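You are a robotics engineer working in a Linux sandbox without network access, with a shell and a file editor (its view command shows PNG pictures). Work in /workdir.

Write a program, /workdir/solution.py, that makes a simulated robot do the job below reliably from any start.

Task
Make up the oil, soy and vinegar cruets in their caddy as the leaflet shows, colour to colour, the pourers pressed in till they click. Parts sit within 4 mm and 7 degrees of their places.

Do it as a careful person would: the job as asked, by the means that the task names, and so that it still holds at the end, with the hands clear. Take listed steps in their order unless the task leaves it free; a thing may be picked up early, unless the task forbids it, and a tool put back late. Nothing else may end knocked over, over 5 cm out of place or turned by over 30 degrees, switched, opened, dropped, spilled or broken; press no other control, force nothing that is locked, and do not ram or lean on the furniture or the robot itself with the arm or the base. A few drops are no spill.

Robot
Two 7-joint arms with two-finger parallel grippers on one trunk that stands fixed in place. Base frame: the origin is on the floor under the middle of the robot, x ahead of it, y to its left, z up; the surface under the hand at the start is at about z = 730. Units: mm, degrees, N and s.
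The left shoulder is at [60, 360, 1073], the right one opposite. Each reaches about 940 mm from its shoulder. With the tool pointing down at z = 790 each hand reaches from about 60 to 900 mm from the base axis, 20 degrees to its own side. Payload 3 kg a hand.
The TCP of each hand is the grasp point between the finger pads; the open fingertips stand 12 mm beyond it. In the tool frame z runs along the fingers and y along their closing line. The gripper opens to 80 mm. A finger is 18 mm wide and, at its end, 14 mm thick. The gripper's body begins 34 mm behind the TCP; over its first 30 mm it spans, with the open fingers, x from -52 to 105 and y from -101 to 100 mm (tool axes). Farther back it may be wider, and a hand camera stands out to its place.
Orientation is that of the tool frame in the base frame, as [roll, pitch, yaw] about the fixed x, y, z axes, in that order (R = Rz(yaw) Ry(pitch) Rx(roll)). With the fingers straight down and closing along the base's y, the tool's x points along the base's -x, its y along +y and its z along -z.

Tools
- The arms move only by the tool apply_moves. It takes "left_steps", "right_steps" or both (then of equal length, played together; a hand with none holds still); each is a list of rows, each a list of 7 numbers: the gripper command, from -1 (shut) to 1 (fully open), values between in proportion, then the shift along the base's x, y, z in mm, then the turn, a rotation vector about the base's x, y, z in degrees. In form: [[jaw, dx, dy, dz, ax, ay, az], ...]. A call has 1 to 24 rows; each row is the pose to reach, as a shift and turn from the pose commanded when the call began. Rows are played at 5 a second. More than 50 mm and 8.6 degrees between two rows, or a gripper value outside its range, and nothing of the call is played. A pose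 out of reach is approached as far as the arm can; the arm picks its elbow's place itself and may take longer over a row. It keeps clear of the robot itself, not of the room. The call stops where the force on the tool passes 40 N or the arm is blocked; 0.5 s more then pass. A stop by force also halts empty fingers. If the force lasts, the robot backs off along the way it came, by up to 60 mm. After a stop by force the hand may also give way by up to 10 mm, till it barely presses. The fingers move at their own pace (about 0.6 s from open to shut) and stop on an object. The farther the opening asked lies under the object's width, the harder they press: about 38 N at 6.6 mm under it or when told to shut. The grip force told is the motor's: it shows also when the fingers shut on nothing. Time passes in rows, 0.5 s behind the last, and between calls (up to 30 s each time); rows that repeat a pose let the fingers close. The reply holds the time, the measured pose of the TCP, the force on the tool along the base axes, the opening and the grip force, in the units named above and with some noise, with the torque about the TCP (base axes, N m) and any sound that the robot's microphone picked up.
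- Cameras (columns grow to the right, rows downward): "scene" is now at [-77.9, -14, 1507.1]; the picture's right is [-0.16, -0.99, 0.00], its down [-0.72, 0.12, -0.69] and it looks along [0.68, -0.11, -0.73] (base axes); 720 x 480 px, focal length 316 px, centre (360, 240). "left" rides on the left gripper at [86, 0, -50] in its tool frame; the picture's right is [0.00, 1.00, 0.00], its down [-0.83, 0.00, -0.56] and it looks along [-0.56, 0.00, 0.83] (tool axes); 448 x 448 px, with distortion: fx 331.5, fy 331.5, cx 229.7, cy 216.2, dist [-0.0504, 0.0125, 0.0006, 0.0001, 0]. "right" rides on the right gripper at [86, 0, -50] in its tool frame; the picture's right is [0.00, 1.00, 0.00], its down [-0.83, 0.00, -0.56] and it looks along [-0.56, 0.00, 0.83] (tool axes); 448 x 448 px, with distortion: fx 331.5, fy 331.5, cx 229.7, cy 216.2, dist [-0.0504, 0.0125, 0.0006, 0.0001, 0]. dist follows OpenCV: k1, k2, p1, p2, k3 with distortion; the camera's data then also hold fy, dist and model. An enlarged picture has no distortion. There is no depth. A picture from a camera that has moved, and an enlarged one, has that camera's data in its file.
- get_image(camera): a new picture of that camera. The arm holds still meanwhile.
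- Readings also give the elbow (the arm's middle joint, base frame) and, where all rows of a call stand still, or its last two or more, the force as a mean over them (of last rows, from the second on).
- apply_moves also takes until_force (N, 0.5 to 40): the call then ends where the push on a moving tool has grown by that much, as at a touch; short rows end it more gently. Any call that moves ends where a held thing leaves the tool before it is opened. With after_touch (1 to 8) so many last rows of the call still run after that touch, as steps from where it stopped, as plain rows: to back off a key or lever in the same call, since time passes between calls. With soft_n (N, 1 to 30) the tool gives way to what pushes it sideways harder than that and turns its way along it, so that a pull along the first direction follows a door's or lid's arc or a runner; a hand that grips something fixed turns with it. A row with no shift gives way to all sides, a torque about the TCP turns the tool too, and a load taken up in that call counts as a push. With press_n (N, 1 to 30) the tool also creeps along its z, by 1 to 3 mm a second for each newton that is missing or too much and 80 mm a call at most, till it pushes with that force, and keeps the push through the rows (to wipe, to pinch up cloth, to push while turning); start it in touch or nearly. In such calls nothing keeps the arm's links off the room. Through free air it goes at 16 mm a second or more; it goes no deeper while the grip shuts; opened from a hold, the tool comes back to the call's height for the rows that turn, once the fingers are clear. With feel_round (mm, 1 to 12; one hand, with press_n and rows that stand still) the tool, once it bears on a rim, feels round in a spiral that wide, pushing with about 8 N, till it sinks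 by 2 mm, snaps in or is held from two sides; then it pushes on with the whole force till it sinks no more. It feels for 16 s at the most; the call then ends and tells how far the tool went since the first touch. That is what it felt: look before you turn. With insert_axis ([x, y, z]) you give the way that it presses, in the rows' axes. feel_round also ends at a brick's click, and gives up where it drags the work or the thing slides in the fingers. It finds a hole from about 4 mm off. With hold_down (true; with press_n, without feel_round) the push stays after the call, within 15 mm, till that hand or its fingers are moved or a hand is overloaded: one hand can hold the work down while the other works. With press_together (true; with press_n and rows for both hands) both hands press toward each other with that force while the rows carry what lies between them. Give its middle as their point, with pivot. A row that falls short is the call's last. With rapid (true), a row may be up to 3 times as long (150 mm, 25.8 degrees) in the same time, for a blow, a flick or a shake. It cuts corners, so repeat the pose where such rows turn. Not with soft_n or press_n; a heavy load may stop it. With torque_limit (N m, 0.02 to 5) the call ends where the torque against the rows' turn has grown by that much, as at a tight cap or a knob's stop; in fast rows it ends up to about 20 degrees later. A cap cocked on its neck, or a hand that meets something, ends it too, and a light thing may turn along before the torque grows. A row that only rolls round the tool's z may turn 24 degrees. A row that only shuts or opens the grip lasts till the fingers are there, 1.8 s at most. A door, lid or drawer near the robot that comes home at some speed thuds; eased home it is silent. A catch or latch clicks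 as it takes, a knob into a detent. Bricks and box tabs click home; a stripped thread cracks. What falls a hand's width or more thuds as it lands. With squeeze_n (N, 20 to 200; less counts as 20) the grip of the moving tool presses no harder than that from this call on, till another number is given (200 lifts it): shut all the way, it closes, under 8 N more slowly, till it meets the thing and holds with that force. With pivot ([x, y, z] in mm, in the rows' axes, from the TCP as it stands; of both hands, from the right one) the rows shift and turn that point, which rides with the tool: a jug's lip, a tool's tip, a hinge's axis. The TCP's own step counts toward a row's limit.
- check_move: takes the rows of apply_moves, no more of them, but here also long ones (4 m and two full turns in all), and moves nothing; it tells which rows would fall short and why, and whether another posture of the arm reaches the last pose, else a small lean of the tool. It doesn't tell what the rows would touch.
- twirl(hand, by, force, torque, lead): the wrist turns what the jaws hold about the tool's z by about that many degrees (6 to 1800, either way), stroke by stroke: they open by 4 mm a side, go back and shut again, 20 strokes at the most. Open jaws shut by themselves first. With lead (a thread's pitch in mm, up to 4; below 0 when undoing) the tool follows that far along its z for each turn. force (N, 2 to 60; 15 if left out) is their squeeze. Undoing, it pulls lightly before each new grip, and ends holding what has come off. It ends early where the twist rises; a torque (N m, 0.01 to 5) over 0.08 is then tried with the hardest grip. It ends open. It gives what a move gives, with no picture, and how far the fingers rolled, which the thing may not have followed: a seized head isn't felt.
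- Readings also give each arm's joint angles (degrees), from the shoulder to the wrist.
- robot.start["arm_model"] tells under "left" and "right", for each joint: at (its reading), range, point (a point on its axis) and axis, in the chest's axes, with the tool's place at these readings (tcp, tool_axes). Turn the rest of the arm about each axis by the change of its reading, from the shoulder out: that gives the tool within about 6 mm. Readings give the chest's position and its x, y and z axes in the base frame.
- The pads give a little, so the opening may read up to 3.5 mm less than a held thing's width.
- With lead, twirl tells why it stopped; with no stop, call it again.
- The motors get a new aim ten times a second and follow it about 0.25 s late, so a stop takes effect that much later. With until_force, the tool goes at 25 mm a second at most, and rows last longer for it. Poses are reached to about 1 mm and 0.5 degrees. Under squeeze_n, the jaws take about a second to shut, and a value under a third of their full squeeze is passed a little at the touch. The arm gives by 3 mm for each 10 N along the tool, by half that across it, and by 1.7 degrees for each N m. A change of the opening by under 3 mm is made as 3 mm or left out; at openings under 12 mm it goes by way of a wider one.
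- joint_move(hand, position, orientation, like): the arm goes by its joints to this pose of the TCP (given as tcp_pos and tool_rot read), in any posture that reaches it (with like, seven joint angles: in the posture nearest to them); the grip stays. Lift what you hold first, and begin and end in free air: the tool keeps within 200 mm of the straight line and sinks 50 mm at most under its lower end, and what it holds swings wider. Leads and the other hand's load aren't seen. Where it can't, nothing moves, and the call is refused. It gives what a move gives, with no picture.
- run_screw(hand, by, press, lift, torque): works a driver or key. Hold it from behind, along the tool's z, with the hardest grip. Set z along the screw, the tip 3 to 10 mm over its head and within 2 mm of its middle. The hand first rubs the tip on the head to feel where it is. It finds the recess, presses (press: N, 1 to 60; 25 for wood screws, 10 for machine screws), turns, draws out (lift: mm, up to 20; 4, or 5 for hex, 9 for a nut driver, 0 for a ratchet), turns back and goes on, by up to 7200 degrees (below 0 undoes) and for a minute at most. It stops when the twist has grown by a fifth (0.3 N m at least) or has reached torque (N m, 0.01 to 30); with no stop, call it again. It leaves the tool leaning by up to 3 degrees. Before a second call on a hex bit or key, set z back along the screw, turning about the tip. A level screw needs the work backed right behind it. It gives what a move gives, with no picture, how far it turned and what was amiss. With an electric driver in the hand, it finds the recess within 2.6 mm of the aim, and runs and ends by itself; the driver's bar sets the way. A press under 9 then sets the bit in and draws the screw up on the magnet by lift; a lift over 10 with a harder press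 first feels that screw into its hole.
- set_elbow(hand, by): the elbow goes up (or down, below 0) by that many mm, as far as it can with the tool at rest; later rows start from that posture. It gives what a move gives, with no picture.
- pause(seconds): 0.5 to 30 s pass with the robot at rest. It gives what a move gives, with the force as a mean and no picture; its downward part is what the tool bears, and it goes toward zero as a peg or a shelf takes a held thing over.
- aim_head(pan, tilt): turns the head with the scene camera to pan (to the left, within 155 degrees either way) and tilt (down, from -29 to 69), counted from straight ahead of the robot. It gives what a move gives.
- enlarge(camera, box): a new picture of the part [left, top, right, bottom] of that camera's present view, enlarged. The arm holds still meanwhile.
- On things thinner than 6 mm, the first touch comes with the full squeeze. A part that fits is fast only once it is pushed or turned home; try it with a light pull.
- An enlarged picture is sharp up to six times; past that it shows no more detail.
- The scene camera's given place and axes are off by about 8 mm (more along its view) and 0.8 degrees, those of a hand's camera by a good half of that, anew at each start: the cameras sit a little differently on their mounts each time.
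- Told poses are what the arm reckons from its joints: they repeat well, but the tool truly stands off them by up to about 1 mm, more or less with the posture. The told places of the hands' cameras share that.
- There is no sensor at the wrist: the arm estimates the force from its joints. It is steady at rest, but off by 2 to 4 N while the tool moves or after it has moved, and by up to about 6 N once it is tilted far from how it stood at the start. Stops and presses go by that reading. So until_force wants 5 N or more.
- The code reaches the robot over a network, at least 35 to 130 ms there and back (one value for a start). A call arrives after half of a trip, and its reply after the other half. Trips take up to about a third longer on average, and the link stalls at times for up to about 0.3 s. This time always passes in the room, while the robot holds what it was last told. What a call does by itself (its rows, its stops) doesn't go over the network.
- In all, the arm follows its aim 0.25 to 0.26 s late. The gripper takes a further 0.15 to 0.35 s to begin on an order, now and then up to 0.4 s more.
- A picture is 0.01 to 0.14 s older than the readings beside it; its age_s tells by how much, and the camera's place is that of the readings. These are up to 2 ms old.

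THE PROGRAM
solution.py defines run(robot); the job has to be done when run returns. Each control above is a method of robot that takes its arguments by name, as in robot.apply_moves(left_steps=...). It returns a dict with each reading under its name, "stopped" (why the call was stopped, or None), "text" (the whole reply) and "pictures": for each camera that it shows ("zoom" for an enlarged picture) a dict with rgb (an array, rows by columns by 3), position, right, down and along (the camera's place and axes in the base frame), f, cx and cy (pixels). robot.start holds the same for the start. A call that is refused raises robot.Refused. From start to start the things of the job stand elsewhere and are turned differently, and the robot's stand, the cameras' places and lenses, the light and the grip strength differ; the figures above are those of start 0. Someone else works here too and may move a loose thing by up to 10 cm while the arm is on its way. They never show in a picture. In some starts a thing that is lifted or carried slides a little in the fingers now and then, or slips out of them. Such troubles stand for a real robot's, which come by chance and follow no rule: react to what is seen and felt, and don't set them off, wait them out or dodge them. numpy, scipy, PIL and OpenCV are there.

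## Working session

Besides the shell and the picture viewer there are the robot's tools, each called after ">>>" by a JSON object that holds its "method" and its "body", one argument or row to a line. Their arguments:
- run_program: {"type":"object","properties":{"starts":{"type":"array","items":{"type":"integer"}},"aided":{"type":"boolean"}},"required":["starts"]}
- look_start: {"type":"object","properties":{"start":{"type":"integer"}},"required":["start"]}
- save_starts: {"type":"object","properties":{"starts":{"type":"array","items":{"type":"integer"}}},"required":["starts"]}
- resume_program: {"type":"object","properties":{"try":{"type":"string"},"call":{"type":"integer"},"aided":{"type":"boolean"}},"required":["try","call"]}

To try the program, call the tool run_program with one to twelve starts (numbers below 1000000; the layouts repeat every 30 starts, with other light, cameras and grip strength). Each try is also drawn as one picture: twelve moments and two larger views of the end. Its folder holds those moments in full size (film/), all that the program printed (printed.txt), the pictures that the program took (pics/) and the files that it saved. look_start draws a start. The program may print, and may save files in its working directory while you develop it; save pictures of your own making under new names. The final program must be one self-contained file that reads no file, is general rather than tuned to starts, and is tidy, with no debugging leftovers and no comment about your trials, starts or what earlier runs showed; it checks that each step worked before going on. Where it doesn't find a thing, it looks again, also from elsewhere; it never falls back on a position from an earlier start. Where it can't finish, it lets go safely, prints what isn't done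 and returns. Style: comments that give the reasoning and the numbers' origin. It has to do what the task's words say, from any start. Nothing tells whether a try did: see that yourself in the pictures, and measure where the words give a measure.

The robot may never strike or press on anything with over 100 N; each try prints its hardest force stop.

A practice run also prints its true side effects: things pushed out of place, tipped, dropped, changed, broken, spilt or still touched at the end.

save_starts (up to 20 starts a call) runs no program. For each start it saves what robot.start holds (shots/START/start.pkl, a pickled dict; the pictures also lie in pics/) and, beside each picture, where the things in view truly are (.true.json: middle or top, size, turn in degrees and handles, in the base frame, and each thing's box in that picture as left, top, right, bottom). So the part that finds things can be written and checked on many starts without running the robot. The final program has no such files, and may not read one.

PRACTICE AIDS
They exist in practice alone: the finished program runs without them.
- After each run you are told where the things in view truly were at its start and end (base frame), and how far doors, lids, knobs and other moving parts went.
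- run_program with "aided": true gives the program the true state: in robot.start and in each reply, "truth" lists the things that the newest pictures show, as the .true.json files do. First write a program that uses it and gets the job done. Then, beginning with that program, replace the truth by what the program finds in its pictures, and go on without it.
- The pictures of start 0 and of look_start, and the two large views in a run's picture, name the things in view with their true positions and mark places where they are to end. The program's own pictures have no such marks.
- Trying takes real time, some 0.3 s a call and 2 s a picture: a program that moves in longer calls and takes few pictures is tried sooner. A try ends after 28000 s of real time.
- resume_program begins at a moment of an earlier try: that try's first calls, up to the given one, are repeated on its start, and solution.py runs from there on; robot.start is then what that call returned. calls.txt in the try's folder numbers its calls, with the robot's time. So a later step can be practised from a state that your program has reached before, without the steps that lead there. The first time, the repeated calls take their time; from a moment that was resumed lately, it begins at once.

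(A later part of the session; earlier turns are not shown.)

```bash
cd /workdir; cat dev/src/h_job.py
```

```text
# ---------------------------------------------------------------- knowing where things are

STEPS = list(product((CRUET, RING, POURER, CAP), COLOURS))    # the leaflet's steps 2 to 5, in their order
# What a shape goes onto, and heights of its foot on that: where it first meets it, below which it
# has surely gone in, where the fingers let it go, and where it ends.
Seat = namedtuple('Seat', 'host rim inside release home')
SEATS = {CRUET: Seat(WELL, 40, 22, 14, 14), RING: Seat(CRUET, 140, 137.8, 135.5, 120),
         POURER: Seat(CRUET, 140, 134, 123, 123), CAP: Seat(POURER, 64, 59.5, 57.5, 38)}
# The score from which a find is believed; look-alikes reach about 0.1 less. A label's edges are soft.
BELIEVED = {CRUET: 0.40, RING: 0.55, POURER: 0.52, CAP: 0.55}


def paint_of(shape, colour):
    return 'black' if shape is CAP else colour


def seated(seen, part):
    """Whether a part is seen well within the 4 mm and 7 degrees that the task allows it."""
    return np.linalg.norm(seen.middle - part.middle) < 3 and seen.tilt < 5


def at_rest(part):
    """The part standing or lying square on the table or the board, if it is near to doing so."""
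    shape, lying = part.shape, abs(part.tilt - 90) < 6
    if lying or abs(part.tilt - 90) > 81:
        axis, height = (unit(part.axis * [1, 1, 0]), shape.radius) if lying else (unit(part.axis * UP), shape.length / 2)
        for level in (TABLE, BOARD_TOP):
            if abs(part.middle[2] - level - height) < 5:
                return Thing(shape, part.colour, np.r_[part.middle[:2], level + height] - axis * shape.length / 2, axis)
    return None


def level_wells(wells):
    return [staying(Thing(WELL, None, [*well.foot[:2], BOARD_TOP]), 0.1, lean=0.1) for well in wells]


class Survey(Bench):

    def allowed(self, point):
        x, y, _ = self.axes @ (point - self.origin)
        return -480 < x < 350 and abs(y) < 640 and self.leaflet.distance(point) > 3

    def missing(self):
        held = [hand.held for hand in self.hands if hand.held]
        return (Counter((shape, paint_of(shape, colour)) for shape, colour in STEPS) -
                Counter((part.shape, part.colour) for part in (*self.parts, *self.placed.values(), *held)))

    def gone(self, part, views):
        """Whether the views show the part's place well, and not the part."""
        scores, exposure = match(part, views, grid(span(3, 1.5), span(3, 1.5), [0]), self.things(part))
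        return exposure > 0.7 and scores.max() * (exposure + 0.5) / exposure < 0.7 * BELIEVED[part.shape]

    def bar(self, part):
        """The score that a find needs; more where such a one has come to nothing before."""
        return BELIEVED[part.shape] + 0.12 * sum(np.linalg.norm((other.middle - part.middle)[:2]) < 6
                                                 for other in self.phantoms if other.shape is part.shape)

    def update(self, views, lenience=0.0):
        """Strikes out the loose parts that are gone from their places, and looks for all that are missing."""
        for part in [part for part in self.parts if self.gone(part, views)]:
            print(f'  DBG gone {part} {part.middle}')
            self.parts.remove(part)
        for shape in (RING, POURER, CRUET, CAP):    # the surest first: what is found explains its patches
            for (wanted, colour), count in self.missing().items():
                if wanted is shape:
                    found = search(shape, colour, views, self.things(), self.allowed)
                    for score, part in found[:count]: print(f'  DBG found {part} {score:.2f} {part.middle.round()} tilt {part.tilt:.0f}')
                    for part in [part for score, part in found if score + lenience > self.bar(part)][:count]:
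                        self.parts.append(self.refined(part, views, (4, 2))[1])

    def refined(self, part, views, reaches):
        """The share of the part's outline that the views bear out, and the part as they show it."""
        options, others = [], self.things(part)
        # Which end is which is not told by the painted band of a lying cruet or cap.
        for option in [part.moved()] + [flipped(part)] * bool(part.shape is CAP or part.shape is CRUET and part.tilt > 45):
            share = fit([option], views, reaches, others)[0]
            if option.shape is RING and option.tilt > 90:
                option = flipped(option)
            square = at_rest(option)
            if square:
                squared = fit([square], views, reaches[-1:], others, [staying(square, 0.05, lean=0.03)])[0]
                if squared > share - 0.12 or square.tilt < 45:
                    share, option = squared, square
            options.append((share, option))
        if part.shape is not CAP:
            return max(options, key=lambda option: option[0])
        # A cap's ends differ in the groove and in their chamfers; one seldom comes to stand on its head.
        share, cap = max(options, key=lambda option: groove(option[1], views) + closeness(option[1], views, others) -
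                         0.05 * (option[1].tilt > 135))
        if len(reaches) > 2: print('  DBG flip', *[f'{s:.2f} {groove(o, views):.2f} {closeness(o, views, others):.2f} {o.axis.round(1)}' for s, o in options])
        return share + min(groove(cap, views), 0.25), cap    # lying in its own shadow, it has a faint outline

    def find_wells(self, views):
        wells = []
        for colour in COLOURS:
            found = search(WELL, colour, views, [], lambda p: 400 < p[0] < 1000 and abs(p[1]) < 600, (BOARD_TOP,))
            if not found or found[0][0] < 0.3:
                raise Setback(f'the {colour} well is not to be seen')
            wells.append(found[0][1])
        if any(abs(np.linalg.norm(a.foot - b.foot) - 88) > 15 for a, b in zip(wells, wells[1:])):
            raise Setback('the wells do not stand in a row')
        return wells

    def set_out(self, shift):
        """Finds the caddy, the board, the leaflet and the parts, and calibrates the cameras on the way."""
        views = self.sweep(shift)
        for hand in self.hands:
            balance(hand.mount, views)
        self.wells = self.find_wells(views)
        for hand in self.hands:
            own = [view for view in views if view.mount is hand.mount]
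            fit(self.wells, own, (8, 4, 2), (), level_wells(self.wells), hand.mount)
        row = self.wells[0].foot - self.wells[2].foot
        board = find_board(views, np.r_[self.wells[1].foot[:2], np.degrees(np.arctan2(-row[0], row[1]))])
        self.lay_out(board, find_leaflet(views, board))
        self.blocks.append(Block(self.origin, self.axes, (-400, -640, 0), (360, 640, 885)))    # cruets may be anywhere
        for hand in self.hands:
            fit(self.wells, self.tour(hand), (8, 4, 2, 1), (), level_wells(self.wells), hand.mount, 0.5)
        board = find_board(views, board)
        leaflet = find_leaflet(views, board)
        print('DBG board', board, 'leaflet', leaflet - board, 'wells', *[w.foot for w in self.wells])
        self.lay_out(board, leaflet)
        self.update(views)

    def look_at(self, part):
        """Goes to two lookouts with a free sight of the part. Gives the whole pictures and enlarged ones."""
        hand = min(self.hands, key=lambda hand: np.linalg.norm(hand.arm.shoulder - part.middle))
        options = grid(span(150, 15) - 30 * hand.arm.side, (-20, 0, 20), (210, 270, 340))
        poses, fine = self.lookouts(hand, part.middle, options)
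        eyes = poses[:, :3] + tool_of(poses) @ hand.mount.eye
        sights = unit(part.middle - eyes)
        hidden = gaps(np.linspace(eyes, part.middle, 30, axis=1), 0.0, self.things(part) + [self.leaflet]).min(1)
        costs = (np.where(fine, 0, np.inf) + abs(options[:, 0]) / 60 + abs(options[:, 1]) / 30 + options[:, 2] / 100 +
                 np.maximum(min(part.size, FAR) - hidden, 0) / 5)
        if part.shape is CRUET or part.tilt > 45:    # ends and labels are best seen from the side
            costs += 12 * np.maximum(abs(sights @ part.axis) - (0.75 if part.shape is CRUET else 0.4), 0)
        wide, close = [], []
        for _ in range(2):
            if not np.isfinite(costs.min()):
                raise Setback(f'no camera gets a view of the {part}')
            self.travel(hand, poses[costs.argmin()])
            wide.append(hand.look())
            close.append(hand.zoom(part.middle, part.size + 15))
            costs += np.maximum(35 - angle(sights, sights[costs.argmin()]), 0) / 5
        return wide, close

    def inspect(self, part):
        """Looks at a loose part closely. Gives it as it lies now, which may be elsewhere."""
        for _ in range(3):
            wide, close = self.look_at(part)
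            self.parts.remove(part)
            share, seen = self.refined(part, close, (4, 2, 0.8))
            print(f'  DBG inspect {part} {share:.2f} {seen.middle} {seen.axis} moved {seen.middle - part.middle}')
            there = share > BELIEVED[part.shape] and np.linalg.norm(seen.middle - part.middle) < 15
            (self.parts if there else self.phantoms).append(seen if there else part)
            self.update(wide)
            if there and seen in self.parts:
                return seen
            alike = [other for other in self.parts if (other.shape, other.colour) == (part.shape, part.colour)]
            if not alike:
                break
            part = min(alike, key=lambda other: np.linalg.norm(other.middle - part.middle))
        raise Setback(f'the {part} is not where it was seen')

    def hunt(self, kind, attempt):
        """Looks for a missing part round the place where it was last, and then all over the table."""
        point = np.r_[self.last_seen.get(kind, self.wells[1]).middle[:2], BOARD_TOP]
        hand = min(self.hands, key=lambda hand: np.linalg.norm(hand.arm.shoulder - point))
        yaws = np.array([-60, 0, 60, 130]) * -hand.arm.side + 20 * (attempt % 3)
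        poses, fine = self.lookouts(hand, point, grid(yaws, [15], [380]))
        views = []
        for pose in poses[fine]:
            self.travel(hand, pose)
            views.append(hand.look())
        self.update(views)
        if self.missing()[kind]:
            # A fainter find gets its turn with each attempt; the close look that follows has the last word.
            self.update(views + self.sweep(40 * (attempt % 3 - 1), near=True), min(0.05 * attempt, 0.3))


# ---------------------------------------------------------------- the job

class Job(Survey):

    def __init__(self, robot):
        super().__init__(robot)
        self.laid = Counter()     # how often such a part has been laid down
        self.doubtful = set()     # steps whose parts were let go, but not yet seen in their places

    def host(self, step):
        shape, colour = step
        return self.wells[COLOURS.index(colour)] if shape is CRUET else self.placed[SEATS[shape].host, colour]

    def on_host(self, step, host, height):
        return Thing(step[0], paint_of(*step), host.at(height), host.axis)

    def seat_goal(self, step, most):
        """Just short of where the fingers let go: the one inside a ring is meant to come down on the cruet."""
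        return Goal(self.on_host(step, self.host(step), SEATS[step[0]].release + 5), 0, 10, most)

    def spots(self, part):
        """Goals on the free table before the board, in reach of both hands, at which to stand or lay the part."""
        shape, standing, lying = part.shape, [], []
        again = 7 * (1 + self.laid[shape, part.colour])    # what is laid down has to be taken once more
        for x, y in grid((-235, -285), span(320, 80)):
            foot = np.array([self.origin[0] + x, y, TABLE])
            room = min(thing.distance(foot + 15 * UP) for thing in self.things(part))
            if room < 60 or not all(375 < np.linalg.norm((foot - hand.arm.shoulder)[:2]) < 765 for hand in self.hands):
                continue
            way = (np.linalg.norm(foot - part.middle) + np.linalg.norm(foot - self.wells[1].foot)) / 500
            standing.append(Goal(Thing(shape, part.colour, foot), way, 60, 82))
            # Not with its upper end toward the robot: to stand it up from there, the wrist would have to be straight.
            for yaw in (90, 270, 45, 315, 0) if shape is not RING and room > 90 else ():
                thing = Thing(shape, part.colour, foot + shape.radius * UP - heading(yaw) * shape.length / 2, heading(yaw))
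                lying.append(Goal(thing, way + again + (yaw % 180 != 90), 45, 82))
        return standing + sorted(lying, key=lambda goal: goal.cost)[:20]

    def pick(self, part, plan):
        hand = plan.hand
        hand.opening = plan.opening
        top = max(part.foot[2], part.at(part.shape.length)[2]) + part.shape.radius * np.sin(np.radians(part.tilt))
        rise = max(top + 28 - plan.pose[2], 30)    # the fingertips wait some 15 mm over its top
        self.travel(hand, shifted(plan.pose, rise * UP))
        # This last look tells whether it is still there, and takes out the error of this very posture.
        seen, view = part.moved(), hand.zoom_on(part)
        share = fit([seen], [view], (3, 1.5), self.things(part), [staying(part, 0.1, 1.0, 0.3)], slack=0.02)[0]
        print(f'  DBG hover {share:.2f} {seen.middle - part.middle}')
        if share < 0.28 or np.linalg.norm(seen.middle - part.middle) > 3.5:    # an empty place gives under 0.1
            raise Setback(f'the {part} is not under the fingers')
        pose = shifted(plan.pose, seen.middle - part.middle)
        hand.move(shifted(pose, (rise - 8) * UP))
        if hand.feel(pose, step=4):
            print('  DBG down stop', hand.tcp - pose[:3])
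            if hand.tcp[2] > pose[2] + 2.5:
                raise Setback(f'the fingers met something on their way down to the {part}')
            hand.rise(1)
        hand.grasp = plan
        if plan.grip.shut:
            hand.pinch(plan.grip.shut)
        else:
            hand.grip(0)
        print('  DBG width', hand.width, hand.squeeze, plan.grip.width)
        if hand.width > plan.grip.width + 2.5:
            hand.grip(plan.opening)
            raise Setback(f'the fingers do not shut to the width of the {part}')
        self.parts.remove(part)
        if not hand.holding():
            self.phantoms.append(part)
            hand.grip(plan.opening)
            raise Setback(f'the fingers have missed the {part}')
        hand.hold(Thing(part.shape, part.colour, plan.held.foot, plan.held.axis).moved(pose[:3], tool_of(pose)))
        hand.held.foot[1], hand.held.axis[1] = plan.grip.side, 0    # the pads have set it straight
        hand.rise(25)
        self.gauge(hand)

    def gauge(self, hand):
        """Measures how the load sits in the fingers now, since it may have slid down. One picture tells depth
        and lean poorly, so these stay as the grasp gave them unless something else fits clearly better."""
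        load, grip, closing = hand.load, hand.grasp.grip, hand.tool[:, 1]
        down, upright, cap = unit(closing[2] * closing - UP), hand.held.tilt > 165, load.shape is CAP
< truncated lines 263-311 >
... goal)

    def aim(self, hand, step):
        """The step's host as this hand's camera sees it from here: camera and fingers share the posture's error."""
        host = self.host(step)
        mark = Thing(MOUTH, host.colour, host.at(132)) if host.shape is CRUET else host
        seen, view = mark.moved(), hand.zoom(mark.at([mark.shape.length / 3, mark.shape.length]), mark.shape.radius + 10)
        share = fit([seen], [view], (4, 2, 0.8), self.things(host), [staying(mark, 0.1, 2.0, 0.1)], slack=0.02)[0]
        shift = seen.at(mark.shape.length) - mark.at(mark.shape.length)
        print(f'  DBG aim {share:.2f} {shift}')
        if share < 0.3 or np.linalg.norm(shift) > 6:
            raise Setback(f'the {host} is not where it was')
        return host.moved(shift * [1, 1, 0])

    def hangs_on(self, hand, step, lift):
        """Whether the cruet has come up by lift with a pourer or cap that has stuck in it; its ring shows that."""
        ring = self.placed[RING, step[1]]
        view = hand.zoom_on(ring, 16)
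        shares = [fit([guess], [view], (3, 1.5), self.things(ring), [staying(guess, 0.3, 0.1, 0.3)], slack=0.02)[0]
                  for guess in (ring.moved(), ring.moved(lift * UP))]
        print(f'  DBG hangs {lift:.1f}', np.round(shares, 2))
        return shares[1] > shares[0] + 0.1

    def insert(self, hand, step):
        """Lowers the load into its seat. Where it meets the rim, it tries again a little to one side."""
        shape, seat = step[0], SEATS[step[0]]
        self.carry(hand, [self.seat_goal(step, 21)], seat.rim - seat.release + 25)    # the camera sees under the load
        host = self.aim(hand, step)
        width, squeeze, rim = hand.width, hand.squeeze, seat.rim
        # One camera judges depth less well than breadth, so the tries go along the tool's x first.
        for offset in ((0, 0), (1, 0), (-1, 0), (0, 0.9), (0, -0.9), (2, 0), (-2, 0)):
            goal = self.on_host(step, host, seat.release).moved(hand.tool[:, :2] @ offset * [1, 1, 0])
            pose = nearest_pose(hand, goal)
            if tilt_of(pose) > 24:
                raise Setback(f'the {goal} has turned in the fingers')
            over = shifted(pose, (seat.rim - seat.release + 5) * UP)
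            hand.move(over)
            hand.sounds.clear()
            stopped = hand.feel(shifted(pose, -1.5 * UP), step=1.5)
            if shape is CAP:
                print(f'  DBG spread {hand.width - width:.1f} {hand.squeeze - squeeze:.1f} height {hand.load.foot[2] - host.foot[2]:.1f}')
                # The spout spreads the pinched cap, by 0.5 mm and 2 N at least; it then needs a firmer push.
                if hand.width > width + 0.25 and hand.squeeze > squeeze + 1.3:
                    hand.feel(shifted(pose, -5 * UP), 10, 1.0)
                    return host
                self.gauge(hand)    # the light grip lets it slide before the arm feels anything
            height, lift = hand.load.foot[2] - host.foot[2], over[2] - hand.tcp[2]
            print(f'  DBG in {offset} {bool(stopped)} height {height:.1f}')
            rim = max(rim, min(height, seat.rim + 2))    # a miss tells by how much the heights read too high
            if height < seat.inside + rim - seat.rim:
                return host
            hand.move(over, step=5)
            if shape in (POURER, CAP) and self.hangs_on(hand, step, lift):
                hand.feel(shifted(pose, -5 * UP), 10, 1.0)
                return host
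            self.gauge(hand)
        raise Setback(f'the {goal} does not go in')

    def press(self, hand, home, done):
        """Pushes straight down, harder each time, until done(). A push fit takes up to about 25 N."""
        for force in (14, 22, 30, 34):
            if done():
                break
            # The arm gives up to 6 mm to 10 N, so the aim lies far past home.
            hand.feel(np.r_[hand.sent[:2], home - 22, hand.sent[3:]], force, 1.0)
            print(f'  DBG press {force} {hand.tcp[2] - home:.1f} {hand.sounds[-1]}')
        return done()

    def tamp(self, hand, part, there):
        """Pushes a part from there to its place with the shut fingertips, which are 12 mm beyond the TCP."""
        top, home = there.at(part.shape.length), part.at(part.shape.length)[2] + 12
        hand.grip(0)
        self.travel(hand, *(np.r_[top + 24 * UP, 0, 0, yaw] for yaw in (hand.pose[5], hand.arm.bearing(top))))
        hand.sounds.clear()
        self.press(hand, home, lambda: hand.clicked() or hand.tcp[2] < home + (1.2 if part.shape is CAP else -1))
        hand.rise(30)

    def fit_in(self, hand, step):
        """Seats the load, lets go and checks the result."""
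        shape, seat = step[0], SEATS[step[0]]
        host = self.insert(hand, step)
        part, there = self.on_host(step, host, seat.home), hand.load
        clicked = shape is not POURER or self.press(hand, hand.tcp[2] + part.foot[2] - there.foot[2], hand.clicked)
        self.placed[step] = part
        self.doubtful.add(step)
        self.release(hand, there)
        if shape is CAP or not clicked:
            self.tamp(hand, part, there)
        seen, view = part.moved(), hand.zoom_on(part, 14)
        share = fit([seen], [view], (4, 2, 1), self.things(part), [staying(part, 3, 0.3, 2)], slack=0.02)[0]
        print(f'  DBG after {share:.2f} {seen.middle - part.middle} tilt {seen.tilt:.1f}')
        if share > BELIEVED[shape] - 0.1 and seated(seen, part):
            self.doubtful.remove(step)

    def verify(self, step):
        """Looks at a placed part from two sides. One that stands proud is pushed home;
        one that hangs askew or is gone counts as loose again."""
        shape, seat, part, host = step[0], SEATS[step[0]], self.placed[step], self.host(step)
        wide, close = self.look_at(part)
        guesses = [self.on_host(step, host, height) for height in np.arange(seat.home, seat.rim + 1, 5)]
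        if shape is RING:    # caught on the mouth: some 40 degrees askew, its middle 7 mm to the low side
            for yaw in range(0, 360, 45):
                axis = unit(UP + 0.8 * heading(yaw))
                guesses.append(Thing(RING, part.colour, host.at(139) + 7 * heading(yaw) - 6 * axis, axis))
        others = self.things(part)
        shares = [fit([guess], close, (4, 2, 0.8), others)[0] for guess in guesses]
        seen = guesses[int(np.argmax(shares + 0.05 * np.array([seated(guess, part) for guess in guesses])))]
        print(f'  DBG verify {part} {np.round(shares, 2)} {seen.middle - part.middle} tilt {seen.tilt:.1f}')
        there = max(shares) > BELIEVED[shape] - 0.1
        if there and seated(seen, part):
            self.doubtful.discard(step)
        elif there and shape in (POURER, CAP) and seen.tilt < 10:
            self.tamp(min(self.hands, key=lambda hand: np.linalg.norm(hand.arm.shoulder - part.middle)), part, seen)
        else:
            self.doubtful.discard(step)
            self.last_seen[shape, part.colour] = self.placed.pop(step)
            self.parts += [seen] * bool(there)
            self.update(wide)
            raise Setback(f'the {part} does not sit in its place')

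    def plan(self, part, step, solids):
        """The next move of a part, as a plan and the goals on the table. There are none if it can go
        to the step's seat at once; else it is stood up, or laid where it then can be."""
        grasps = picks(self.hands, part, solids)
        if step:
            undistorted = [plan for plan in grasps if part.shape is not RING or plan.grip.side]
            plan = best_plan(undistorted, [self.seat_goal(step, 21 if part.shape is CRUET else 5)], solids)
            if plan:
                return plan, []
        goals = self.spots(part)
        plan = best_plan(grasps, goals, solids)
        if part.shape in (POURER, CAP) and part.tilt > 45 and (not plan or plan.cost > 16):
            for skew in (0, 15, -15, 30, -30, 45, -45):    # at the end of the reach, a few degrees decide
                grasps = picks(self.hands, part, solids, skew, np.arange(0, 360, 7.5))
                plan = best_plan(grasps, [goal for goal in goals if goal.thing.tilt], solids, plan)
        return plan, goals

    def blocker(self, part):
        """The loose part that is most in the way of the grasp which a cleared board would allow, or None."""
        loose = [other for other in self.parts if other is not part]
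        plan = self.plan(part, None, self.blocks + self.things(*self.parts))[0]
        if plan and loose:
            poses = plan.pose[None]
            room = hand_gaps(plan.hand.arm, poses, plan.hand.postures(poses)[0], plan.grip.width, plan.opening, loose)
            return loose[room.argmin()] if room.min() < 5 else None
        return None

    def shift(self, part, step=None, patience=2):
        """Looks at a part and makes its next move; or that of a part which is in its way."""
        for hand in self.hands:
            if abs(hand.joints[2]) > 50:
                self.park(hand)
        self.last_seen[part.shape, part.colour] = part
        part = self.inspect(part)
        plan, goals = self.plan(part, step, self.blocks + self.things(part))
        other = patience and not plan and self.blocker(part)
        if other:
            self.shift(other, None, patience - 1)
            return
        if not plan:
            raise Setback(f'there is no way to take the {part}')
        print(f'DBG {part}: {"seat" if not goals else "move"} {plan.hand.side} cost {plan.cost:.1f} {tuple(plan.grip)} {plan.opening:.1f} lean {angle(plan.held.axis, -UP):.0f} {plan.pose}')
        try:
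            self.pick(part, plan)
            if goals:
                self.put(plan.hand, goals)
            else:
                self.fit_in(plan.hand, step)
        except Setback:
            plan.hand.failures.append(plan.pose)
            raise

    def advance(self, step, attempt):
        shape, colour = step[0], paint_of(*step)
        parts = [part for part in self.parts if (part.shape, part.colour) == (shape, colour)]
        if step in self.doubtful:
            self.verify(step)
        elif parts:
            parts.sort(key=lambda part: part.tilt + np.linalg.norm(part.middle - self.host(step).middle) / 20)
            self.shift(parts[attempt // 5 % len(parts)], step)    # the caps are alike: another may be easier
        else:
            self.hunt((shape, colour), attempt)

    def recover(self):
        """After a setback: the hands come up, and what they hold is put down on the table."""
        for hand in self.hands:
            if hand.lost:
                self.last_seen[hand.lost.shape, hand.lost.colour], hand.lost = hand.lost, None
            hand.retreat()
            if hand.held:
                load = hand.load
                goals = self.spots(load)
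                # Failing a proper way to stand or lay it, it is lowered as it is till it or the fingers touch.
                lowest = min(load.at([0, load.shape.length])[:, 2]) - load.shape.radius * np.sin(np.radians(load.tilt))
                as_it_is = [Goal(load.moved(np.r_[(goal.thing.foot - load.middle)[:2], TABLE + drop - lowest]),
                                 goal.cost + 15 + drop, 60, 90) for goal in goals[:6] for drop in (0, 6, 14)]
                self.put(hand, goals + as_it_is)

    def let_go(self):
        """The last resort: a load is lowered where it is until something is touched, and left there."""
        for hand in self.hands:
            if hand.held:
                hand.feel(np.r_[hand.pose[:2], TABLE, hand.pose[3:]], step=5)
                self.last_seen[hand.held.shape, hand.held.colour] = hand.load
                self.release(hand, hand.load)

    def attempt(self, action, *arguments):
        try:
            action(*arguments)
            return True
        except Setback as setback:
            print('Setback:', setback)
        for remedy in (self.recover, self.recover, self.recover, self.let_go):
            try:
                remedy()
                break
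            except Setback as setback:
                print('Setback:', setback)
        return False

    def walled_in(self, part):
        """Whether the finished cruets would put a part behind the caddy out of reach, or nearly so."""
        if part.shape is CRUET or part.middle[0] < self.wells[1].foot[0]:
            return False
        stack = [Thing(shape, None, well.at(height)) for well in self.wells
                 for shape, height in ((CRUET, 14), (POURER, 137), (CAP, 175))]
        later = self.plan(part, None, self.blocks + self.pins + stack)[0]
        now = later if later and later.cost < 8 else self.plan(part, None, self.blocks + self.pins)[0]
        print('DBG early', part, part.middle, now and round(now.cost, 1), later and round(later.cost, 1))
        return not later or bool(now) and later.cost > now.cost + 5

    def prepare(self):
        """Before the first cruet goes in: every part is looked for, and those that would be walled in are
        brought to the front."""
        walled_in, tries = cache(self.walled_in), Counter()
        while not any(hand.held for hand in self.hands):
            lost = [kind for kind in self.missing() if tries[kind] < 2]
            far = [part for part in self.parts if tries[part.shape, part.colour] < 6 and not lost and walled_in(part)]
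            if lost:
                self.attempt(self.hunt, lost[0], tries[lost[0]])
                tries[lost[0]] += 1
            elif far:
                part = min(far, key=lambda part: part.middle[0])    # the nearer may be in the way of the farther
                self.attempt(self.shift, part)
                tries[part.shape, part.colour] += 1
            else:
                break

    def work(self):
        if not any(self.attempt(self.set_out, shift) for shift in (0, 50, -50)):
            return
        self.prepare()
        tries = Counter()
        while True:
            todo = [(shape, colour) for shape, colour in STEPS if (shape, colour) not in self.placed.keys() - self.doubtful]
            # A cruet's parts go on in their order: a ring would not pass over the pourer.
            todo = [step for step in todo if step == next(s for s in todo if s[1] == step[1]) and tries[step] < 12]
            if not todo or any(hand.held for hand in self.hands):
                break
            step = min((step for step in todo if step[0] is todo[0][0]), key=lambda step: tries[step] // 4)
            self.attempt(self.advance, step, tries[step])
            tries[step] += 1


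def run(robot):
    np.set_printoptions(precision=2, suppress=True, linewidth=160)
    job = Job(robot)
    job.work()
    for hand in job.hands:
        job.attempt(job.park, hand)
    for shape, colour in STEPS:
        if (shape, colour) not in job.placed.keys() - job.doubtful:
            print(f'Not done: the {shape.name} of the {colour} set is not in its place.')
```

```bash
cd /workdir; sed -n 258,315p dev/src/h_job.py
```

```text
    def gauge(self, hand):
        """Measures how the load sits in the fingers now, since it may have slid down. One picture tells depth
        and lean poorly, so these stay as the grasp gave them unless something else fits clearly better."""
        load, grip, closing = hand.load, hand.grasp.grip, hand.tool[:, 1]
        down, upright, cap = unit(closing[2] * closing - UP), hand.held.tilt > 165, load.shape is CAP
        if cap and not upright:
            return    # the fingers hide all but a glimpse of it
        ends = load.at([0, load.shape.length])
        view = hand.zoom(np.vstack([ends, ends + 15 * down]), load.shape.radius + 8)
        view.held = []
        between = [(closing, height, hand.tcp @ closing + grip.side, 0.3) for height in (0, load.shape.length)]
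        # A cap shows only its two ends, and is squeezed narrower than its shape: it gets no play and a loose fit.
        guesses = [(drop, 0, False) for drop in range(-6, 25, 3)]
        guesses += [] if cap else product((0, 8), (0, 10, -10, 22, -22), [True])
        options = []
        for drop, degrees, swung in guesses:
            sideways, downward, lean = (1, 2, 1.1) if swung else (0.05, 0.1, 0.05) if cap else (0.05, 0.7, 0.15)
            seen = load.moved(-hand.tcp).moved(hand.tcp + drop * down, turn(degrees * closing))
            priors = [(way, grip.height, seen.at(grip.height) @ way, spread)
                      for way, spread in ((np.cross(closing, down), sideways), (down, downward))]
            priors += between + staying(seen, lean=lean)
            share = fit([seen], [view], (3, 2.5 if cap else 1.5), (), [priors], slack=0.02)[0]
            if not swung or angle(seen.axis, load.axis) > 3.5:    # else the play has only served a wrong depth
                options.append((share - 0.003 * abs(drop) - 0.15 * swung - 0.1 * bool(drop or degrees), share, seen))
        _, share, seen = max(options, key=lambda option: option[0])
        print(f'  DBG gauge {share:.2f} {(seen.middle - load.middle) @ hand.tool} {angle(seen.axis, load.axis):.1f}')
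        if share > (0.3 if upright else 0.8):    # a leaning load is mostly hidden by the fingers
            hand.hold(seen)

    def release(self, hand, part):
        """Opens the fingers and lifts them over the part's top."""
        hand.held = None
        hand.grip(hand.grasp.release)
        hand.rise(max(part.at(part.shape.length)[2] + 35 - hand.tcp[2], 35))

    def carry(self, hand, goals, height):
        """Brings the load to that height over the best of the goals, and gives that goal."""
        options = places(hand.grasp, hand.held, goals, self.blocks + self.things())
        if not options:
            raise Setback(f'the {hand.held} cannot be put down as it is held')
        chosen = self.travel(hand, *(shifted(pose, height * UP) for _, _, pose in options))
        self.gauge(hand)
        return options[chosen][1]

    def put(self, hand, goals):
        """Stands or lays the load on the table."""
        goal = self.carry(hand, goals, 20)
        pose = nearest_pose(hand, goal)
        hand.move(shifted(pose, 10 * UP))
        stopped = hand.feel(shifted(pose, -1.2 * UP))
        print('  DBG put', goal.foot, goal.axis, pose, bool(stopped), hand.tcp - pose[:3])
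        self.parts.append(goal)
        self.laid[goal.shape, goal.colour] += goal.tilt > 45
        self.release(hand, goal)

    def aim(self, hand, step):
        """The step's host as this hand's camera sees it from here: camera and fingers share the posture's error."""
        host = self.host(step)
```

```bash
cd /workdir; cat dev/src/d_body.py dev/src/e_hand.py
```

```text
# ---------------------------------------------------------------- the robot's body
# A pose is six numbers: the TCP, the fingers' swing from straight down (a level rotation vector)
# and the yaw under that swing. The yaw is not wrapped, so a straight line between two poses
# never winds the wrist through its stop.

def tool_of(pose):
    return turn(pose[..., 3:] * [1, 1, 0]) @ turn(pose[..., 3:] * UP) @ DOWN


def pose_of(tcp, tool, near_yaw):
    fingers = tool[..., 2]
    swing = unit(np.cross(-UP, fingers)) * angle(-UP, fingers)[..., None]
    flat = turn(-swing) @ tool
    yaw = np.degrees(np.arctan2(-flat[..., 1, 0], -flat[..., 0, 0]))
    return np.concatenate([tcp, swing + np.multiply.outer((yaw - near_yaw + 180) % 360 - 180 + near_yaw, UP)], -1)


def tilt_of(pose):
    return np.linalg.norm(pose[..., 3:5], axis=-1)


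def shifted(pose, shift):
    return pose + np.r_[shift, 0, 0, 0]


def line(poses, step, turn_step):
    """The way through the poses, cut into steps; the first pose is left out."""
    legs = []
    for a, b in zip(poses, poses[1:]):
        count = max(np.linalg.norm(b[:3] - a[:3]) / step, (tilt_of(b - a) + abs(b[5] - a[5])) / turn_step, 1)
        legs.append(np.linspace(a, b, int(np.ceil(count)) + 1)[1:])
    return np.vstack(legs)


class Arm:
    """The arm's kinematics. Like the robot, it follows the tool with the least motion of its joints."""

    def __init__(self, side, start):
        model, origin, chest = start['arm_model'][side], start['chest position'], np.array(start['chest axes'])
        self.zero, self.limits = np.array(model['at']), np.array(model['range'])
        self.points, self.axes = model['point'] @ chest + origin, model['axis'] @ chest
        self.tcp, self.tool = model['tcp'] @ chest + origin, (model['tool_axes'] @ chest).T
        self.shoulder = self.points[0]
        self.side = np.sign(self.shoulder[1])

    def bearing(self, point):
        return np.degrees(np.arctan2(point[..., 1] - self.shoulder[1], point[..., 0] - self.shoulder[0]))

    def pose(self, tcp, tool):
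        """The pose, with the yaw that lies in the last joint's range (its middle is 45 degrees off)."""
        return pose_of(tcp, tool, self.bearing(tcp) - 45 * self.side)

    def within(self, poses):
        """Whether the wrist's centre, 207 mm behind the TCP and 88 mm off the tool's axis, is within 706 mm
        of the shoulder; the arm at full stretch has 719."""
        fingers = tool_of(poses)[:, :, 2]
        out = poses[:, :3] - 207 * fingers - self.shoulder
        return np.hypot(np.linalg.norm(np.cross(out, fingers), axis=1) - 88, (out * fingers).sum(1)) < 706

    def raised(self, pose, level):
        """Two corners of a way up to that level: straight up as far as the arm reaches, then drawn in."""
        rise = max(level - pose[2], 0)
        upright = pose + np.outer(np.linspace(rise, 0, 40), np.r_[UP, 0, 0, 0])
        inward = shifted(pose, rise * UP) - np.outer(np.arange(0, 200, 5), np.r_[heading(self.bearing(pose)), 0, 0, 0])
        return [upright[np.r_[self.within(upright)[:-1], True].argmax()], inward[self.within(inward).argmax()]]

    def chain(self, joints):
        """For each posture: the joints' points and axes, the TCP and the tool's axes."""
        rotation, shift = np.tile(np.eye(3), (len(joints), 1, 1)), np.zeros((len(joints), 3))
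        points, axes = [], []
        for point, axis, change in zip(self.points, self.axes, (joints - self.zero).T):
            points.append(rotation @ point + shift)
            axes.append(rotation @ axis)
            rotation = rotation @ turn(np.outer(change, axis))
            shift = points[-1] - rotation @ point
        return np.stack(points, 1), np.stack(axes, 1), rotation @ self.tcp + shift, rotation @ self.tool

    def follow(self, joints, ways):
        """Runs the ways (steps by ways by 6) from a posture. Gives the postures along them and how many
        degrees each way leaves to the nearest joint stop (below 0 where it is out of reach)."""
        joints, postures = np.tile(joints, (ways.shape[1], 1)), []
        for poses in [*ways, ways[-1], ways[-1], ways[-1]]:
            points, axes, tcp, tool = self.chain(joints)
            # Lengths count in units of 300 mm, which makes them comparable to radians.
            miss = np.c_[(poses[:, :3] - tcp) / 300, np.radians(turn_of(tool_of(poses) @ tool.transpose(0, 2, 1)))]
            jacobian = np.concatenate([np.cross(axes, tcp[:, None] - points) / 300, axes], 2)
            square = jacobian.transpose(0, 2, 1) @ jacobian + 0.002 * np.eye(6)
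            joints = joints + np.degrees(jacobian @ np.linalg.solve(square, miss[..., None]))[..., 0]
            postures.append(joints)
        postures = np.array(postures[:len(ways) - 1] + postures[-1:])
        low, high = self.limits.T.copy()
        low[3] = 27    # with the elbow there the arm is at full stretch
        spare = np.minimum(postures - low, high - postures).min((0, 2))
        return postures, np.where(np.linalg.norm(miss, axis=1) < 0.004, spare, -99)

    def balls(self, joints):
        """Centres and radii of balls that cover the forearm and the wrist, for each posture."""
        points, _, tcp, tool = self.chain(joints)
        forearm = np.linspace(points[:, 3], points[:, 5], 9, axis=1)
        wrist = tcp[:, None] - np.array([150, 175, 200, 225, 255])[:, None] * tool[:, None, :, 2]
        return np.concatenate([forearm, wrist], 1), np.r_[np.full(9, 66.0), np.full(5, 50.0)]


def skin(low, high, spacing):
    points = grid(*(np.linspace(a, b, int(np.ceil((b - a) / spacing)) + 1) for a, b in zip(low, high)))
    return points[((points == low) | (points == high)).any(1)]


# The gripper's body with the wrist's bulge, the box on one side of it, the camera and its stalk on the
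# other, and the flange; measured with the other hand's camera, in the tool frame.
HAND_SKIN = np.vstack([skin((-21, -103, -62), (21, 103, -34), 8), skin((-21, -103, -142), (21, 103, -62), 20),
                       skin((-52, -17, -84), (-21, 17, -46), 9), skin((74, -14, -86), (97, 14, -51), 9),
                       skin((97, -14, -86), (110, 14, -62), 9), skin((21, -8, -102), (74, 8, -70), 16),
                       skin((-45, -36, -140), (45, 36, -110), 18)])


@cache
def hand_points(shut, opened):
    """Points on the hand, with its fingers anywhere between two openings."""
    boxes = np.stack([finger_boxes(shut), finger_boxes(opened)])
    return np.vstack([HAND_SKIN, *(skin(low, high, 5) for low, high in zip(boxes.min(0)[:, 0], boxes.max(0)[:, 1]))])


class Block:
    """A box in the room, given by two opposite corners in a frame at origin with these axes (rows)."""

    def __init__(self, origin, axes, low, high):
        self.axes, self.half = np.array(axes), (np.array(high) - low) / 2
        self.middle, self.size = origin + (low + self.half) @ self.axes, np.linalg.norm(self.half)

    def distance(self, points):
        offsets = points - self.middle
        out = np.array([abs(offsets @ axis) - half for axis, half in zip(self.axes, self.half)])
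        return np.linalg.norm(np.maximum(out, 0), axis=0) + np.minimum(out.max(0), 0)


def gaps(points, radii, solids):
    """For each set of balls (sets by balls by 3), its gap to each solid; at most FAR."""
    result = np.full((len(points), len(solids)), FAR)
    columns = points.transpose(0, 2, 1).copy()
    low, high = columns.min(2) - np.max(radii), columns.max(2) + np.max(radii)
    for s, solid in enumerate(solids):
        near = np.linalg.norm(np.clip(solid.middle, low, high) - solid.middle, axis=1) < solid.size + FAR
        if near.any():
            result[near, s] = np.minimum((solid.distance(points[near]) - radii).min(1), FAR)
    return result


def hand_gaps(arm, poses, postures, shut, opened, solids):
    """For each pose, the gap between the robot and each solid."""
    points = poses[:, None, :3] + hand_points(shut, opened) @ tool_of(poses).transpose(0, 2, 1)
    return np.minimum(gaps(points, 0.0, solids), gaps(*arm.balls(postures), solids))


# ---------------------------------------------------------------- a hand

class Setback(Exception):
    """A step did not go as planned; the text says what was seen or felt."""


class Hand:
    def __init__(self, robot, side):
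        self.robot, self.side, self.arm = robot, side, Arm(side, robot.start)
        self.sounds = []
        self.note(robot.start, 0.0)
        self.pose = self.arm.pose(self.tcp, self.tool)
        self.sent = self.pose        # the pose last commanded, from which the next rows count
        self.mount = Mount(robot.start['pictures'][side], self.tcp, self.tool)
        self.opening = 80.0          # as last asked for
        self.held = None             # the thing between the fingers, in the tool frame
        self.grasp = None            # the plan by which it was taken
        self.lost = None             # where a thing was when it slipped out
        self.failures = []           # poses of grasps that led to a setback
        self.pace = 40               # the longest row, in mm
        self.rest = np.array([500, 560 * self.arm.side, 1070, 0, 0, 0.0])    # clear of the other arm's work

    def call(self, control, **arguments):
        try:
            return getattr(self.robot, control)(**arguments)
        except self.robot.Refused as refusal:
            raise Setback(f'{control} was refused: {refusal}') from None

    def note(self, reply, near_yaw):
        self.tcp, rotation, self.joints = (np.array(reply[f'{self.side}_{key}'], float)
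                                           for key in ('tcp_pos', 'tool_rot', 'joint angles'))
        self.width, self.squeeze = (float(reply[f'{self.side}_{key}']) for key in ('width', 'grip_force'))
        self.tool = Rotation.from_euler('xyz', rotation, degrees=True).as_matrix()
        self.pose = pose_of(self.tcp, self.tool, near_yaw)
        self.sounds.append(str(reply.get('heard')))

    @property
    def load(self):
        """The held thing where it is in the room."""
        return self.held and self.held.moved(self.tcp, self.tool)

    def clicked(self):
        return any('snap' in sound or 'click' in sound for sound in self.sounds)

    def hold(self, thing):
        self.held = thing.moved(-self.tcp).moved(rotation=self.tool.T)

    def play(self, poses, **options):
        """Plays the poses as rows, in as many calls as they take. Gives the reason for a stop, or None."""
        for first in range(0, len(poses), 24):
            part = np.array(poses[first:first + 24])
            rows = np.c_[np.full(len(part), self.opening / 40 - 1), part[:, :3] - self.sent[:3],
                         turn_of(tool_of(part) @ tool_of(self.sent).T)]
            reply = self.call('apply_moves', **{f'{self.side}_steps': rows.tolist()}, **options)
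            self.note(reply, (self.pose[5] + part[-1, 5]) / 2)
            # A stop ends the command where the hand is. What the hand presses on holds it off the command till
            # the next free move. That scatters by 0.3 mm; leaning a little on the reading keeps errors from adding up.
            free = 'until_force' not in options and (part[-1] != self.sent).any()
            if reply['stopped'] or free and abs(self.pose - part[-1]).max() > 3:
                self.sent = self.pose
            else:
                self.sent = part[-1] + 0.3 * free * (self.pose - part[-1])
            if self.held and not self.holding():
                self.lost, self.held = self.load, None
                raise Setback(f'the {self.lost} has slipped out of the fingers')
            if reply['stopped']:
                return reply['stopped']
        return None

    def holding(self):
        """Fingers that are told to shut do so when empty; a light grip shows only in its force (0.2 N if empty)."""
        grip = self.grasp.grip
        return self.squeeze > 0.7 if grip.shut else self.width > grip.width - 5

    def move(self, *poses, step=np.inf):
        """Through free air; the last row is repeated so that the arm has settled for a picture."""
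        stopped = self.play([*line([self.sent, *poses], min(step, self.pace), 6), poses[-1]])
        if stopped:    # something is where nothing was expected, and may be met again
            self.pace = 8
        if stopped or np.linalg.norm(self.tcp - poses[-1][:3]) > 5:
            raise Setback(f'the {self.side} hand did not get where it was sent ({stopped})')

    def rise(self, height):
        self.move(shifted(self.pose, height * UP), step=10)

    def retreat(self):
        """Up as far as the arm will go, and back from its full stretch, from where no way can be planned."""
        if self.tcp[2] < 1000:
            self.play(line([self.sent, shifted(self.pose, 45 * UP)], 10, 6))
        if self.joints[3] < 36:
            self.move(shifted(self.pose, -50 * heading(self.arm.bearing(self.tcp))), step=10)

    def feel(self, pose, force=7, step=2.0):
        """Slowly toward the pose until the push has grown by force; its reading wanders by up to 4 N."""
        return self.play(line([self.sent, pose], step, 2), until_force=force)

    def grip(self, opening):
        self.opening = float(np.clip(opening, 0, 80))
        return self.play([self.sent] * 2)

    def pinch(self, opening):
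        """A grip of 3 to 7 N on a soft thing. The jaws miss an opening by up to 1.3 mm and make no small
        corrections, so they open and try again."""
        for _ in range(8):
            self.grip(opening + 7)
            stopped = self.grip(opening)
            if 3 <= self.squeeze <= 7:
                break
            if not stopped:
                opening += 0.4 * np.sign(self.squeeze - 5)

    def unwind(self):
        """Back to the posture of the start. The elbow wanders on long ways, and takes the arm's reach with it."""
        angles = Rotation.from_matrix(self.tool).as_euler('xyz', degrees=True)
        self.note(self.call('joint_move', hand=self.side, position=self.tcp.tolist(), orientation=angles.tolist(),
                            like=self.arm.zero.tolist()), self.pose[5])
        self.sent = self.pose

    def view(self, picture=None):
        return View(self.mount, self.tcp, self.tool, self.width, self.load, picture)

    def look(self):
        return self.view(self.call('get_image', camera=self.side)['pictures'][self.side])

    def zoom(self, points, margin):
        """An enlarged picture of the points with margin mm round them."""
        view, points = self.view(), np.reshape(points, (-1, 3))
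        pixels = view.project(points)
        side = np.ptp(pixels, axis=0).max() + 2 * margin / view.scale(points.mean(0))
        side = int(np.clip(side, view.size[0] / 6, view.size[0]))    # it is sharp up to six times
        left, top = np.clip((pixels.min(0) + pixels.max(0) - side) / 2, 0, view.size - side).astype(int).tolist()
        reply = self.call('enlarge', camera=self.side, box=[left, top, left + side, top + side])
        return self.view(reply['pictures']['zoom'])

    def zoom_on(self, thing, margin=8):
        return self.zoom(thing.at([0, thing.shape.length]), thing.shape.radius + margin)

    def aimed(self, point, yaw, pitch, distance):
        """Poses from which the camera faces the point; a pitch over 0 makes it look more steeply down."""
        poses = np.c_[np.zeros((len(yaw), 3)), heading(yaw + 90)[:, :2] * pitch[:, None], yaw]
        ahead = self.mount.eye + np.outer(distance, self.mount.axes[2])
        poses[:, :3] = point - np.einsum('nij,nj->ni', tool_of(poses), ahead)
        return poses

    def postures(self, poses):
        """The postures in which the arm would arrive at each pose, and the degrees left to a joint's stop."""
        postures, spare = self.arm.follow(self.joints, np.vstack([
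            np.linspace(self.pose, shifted(poses, 60 * UP), 8)[1:], poses[None]]))
        return postures[-1], spare
```

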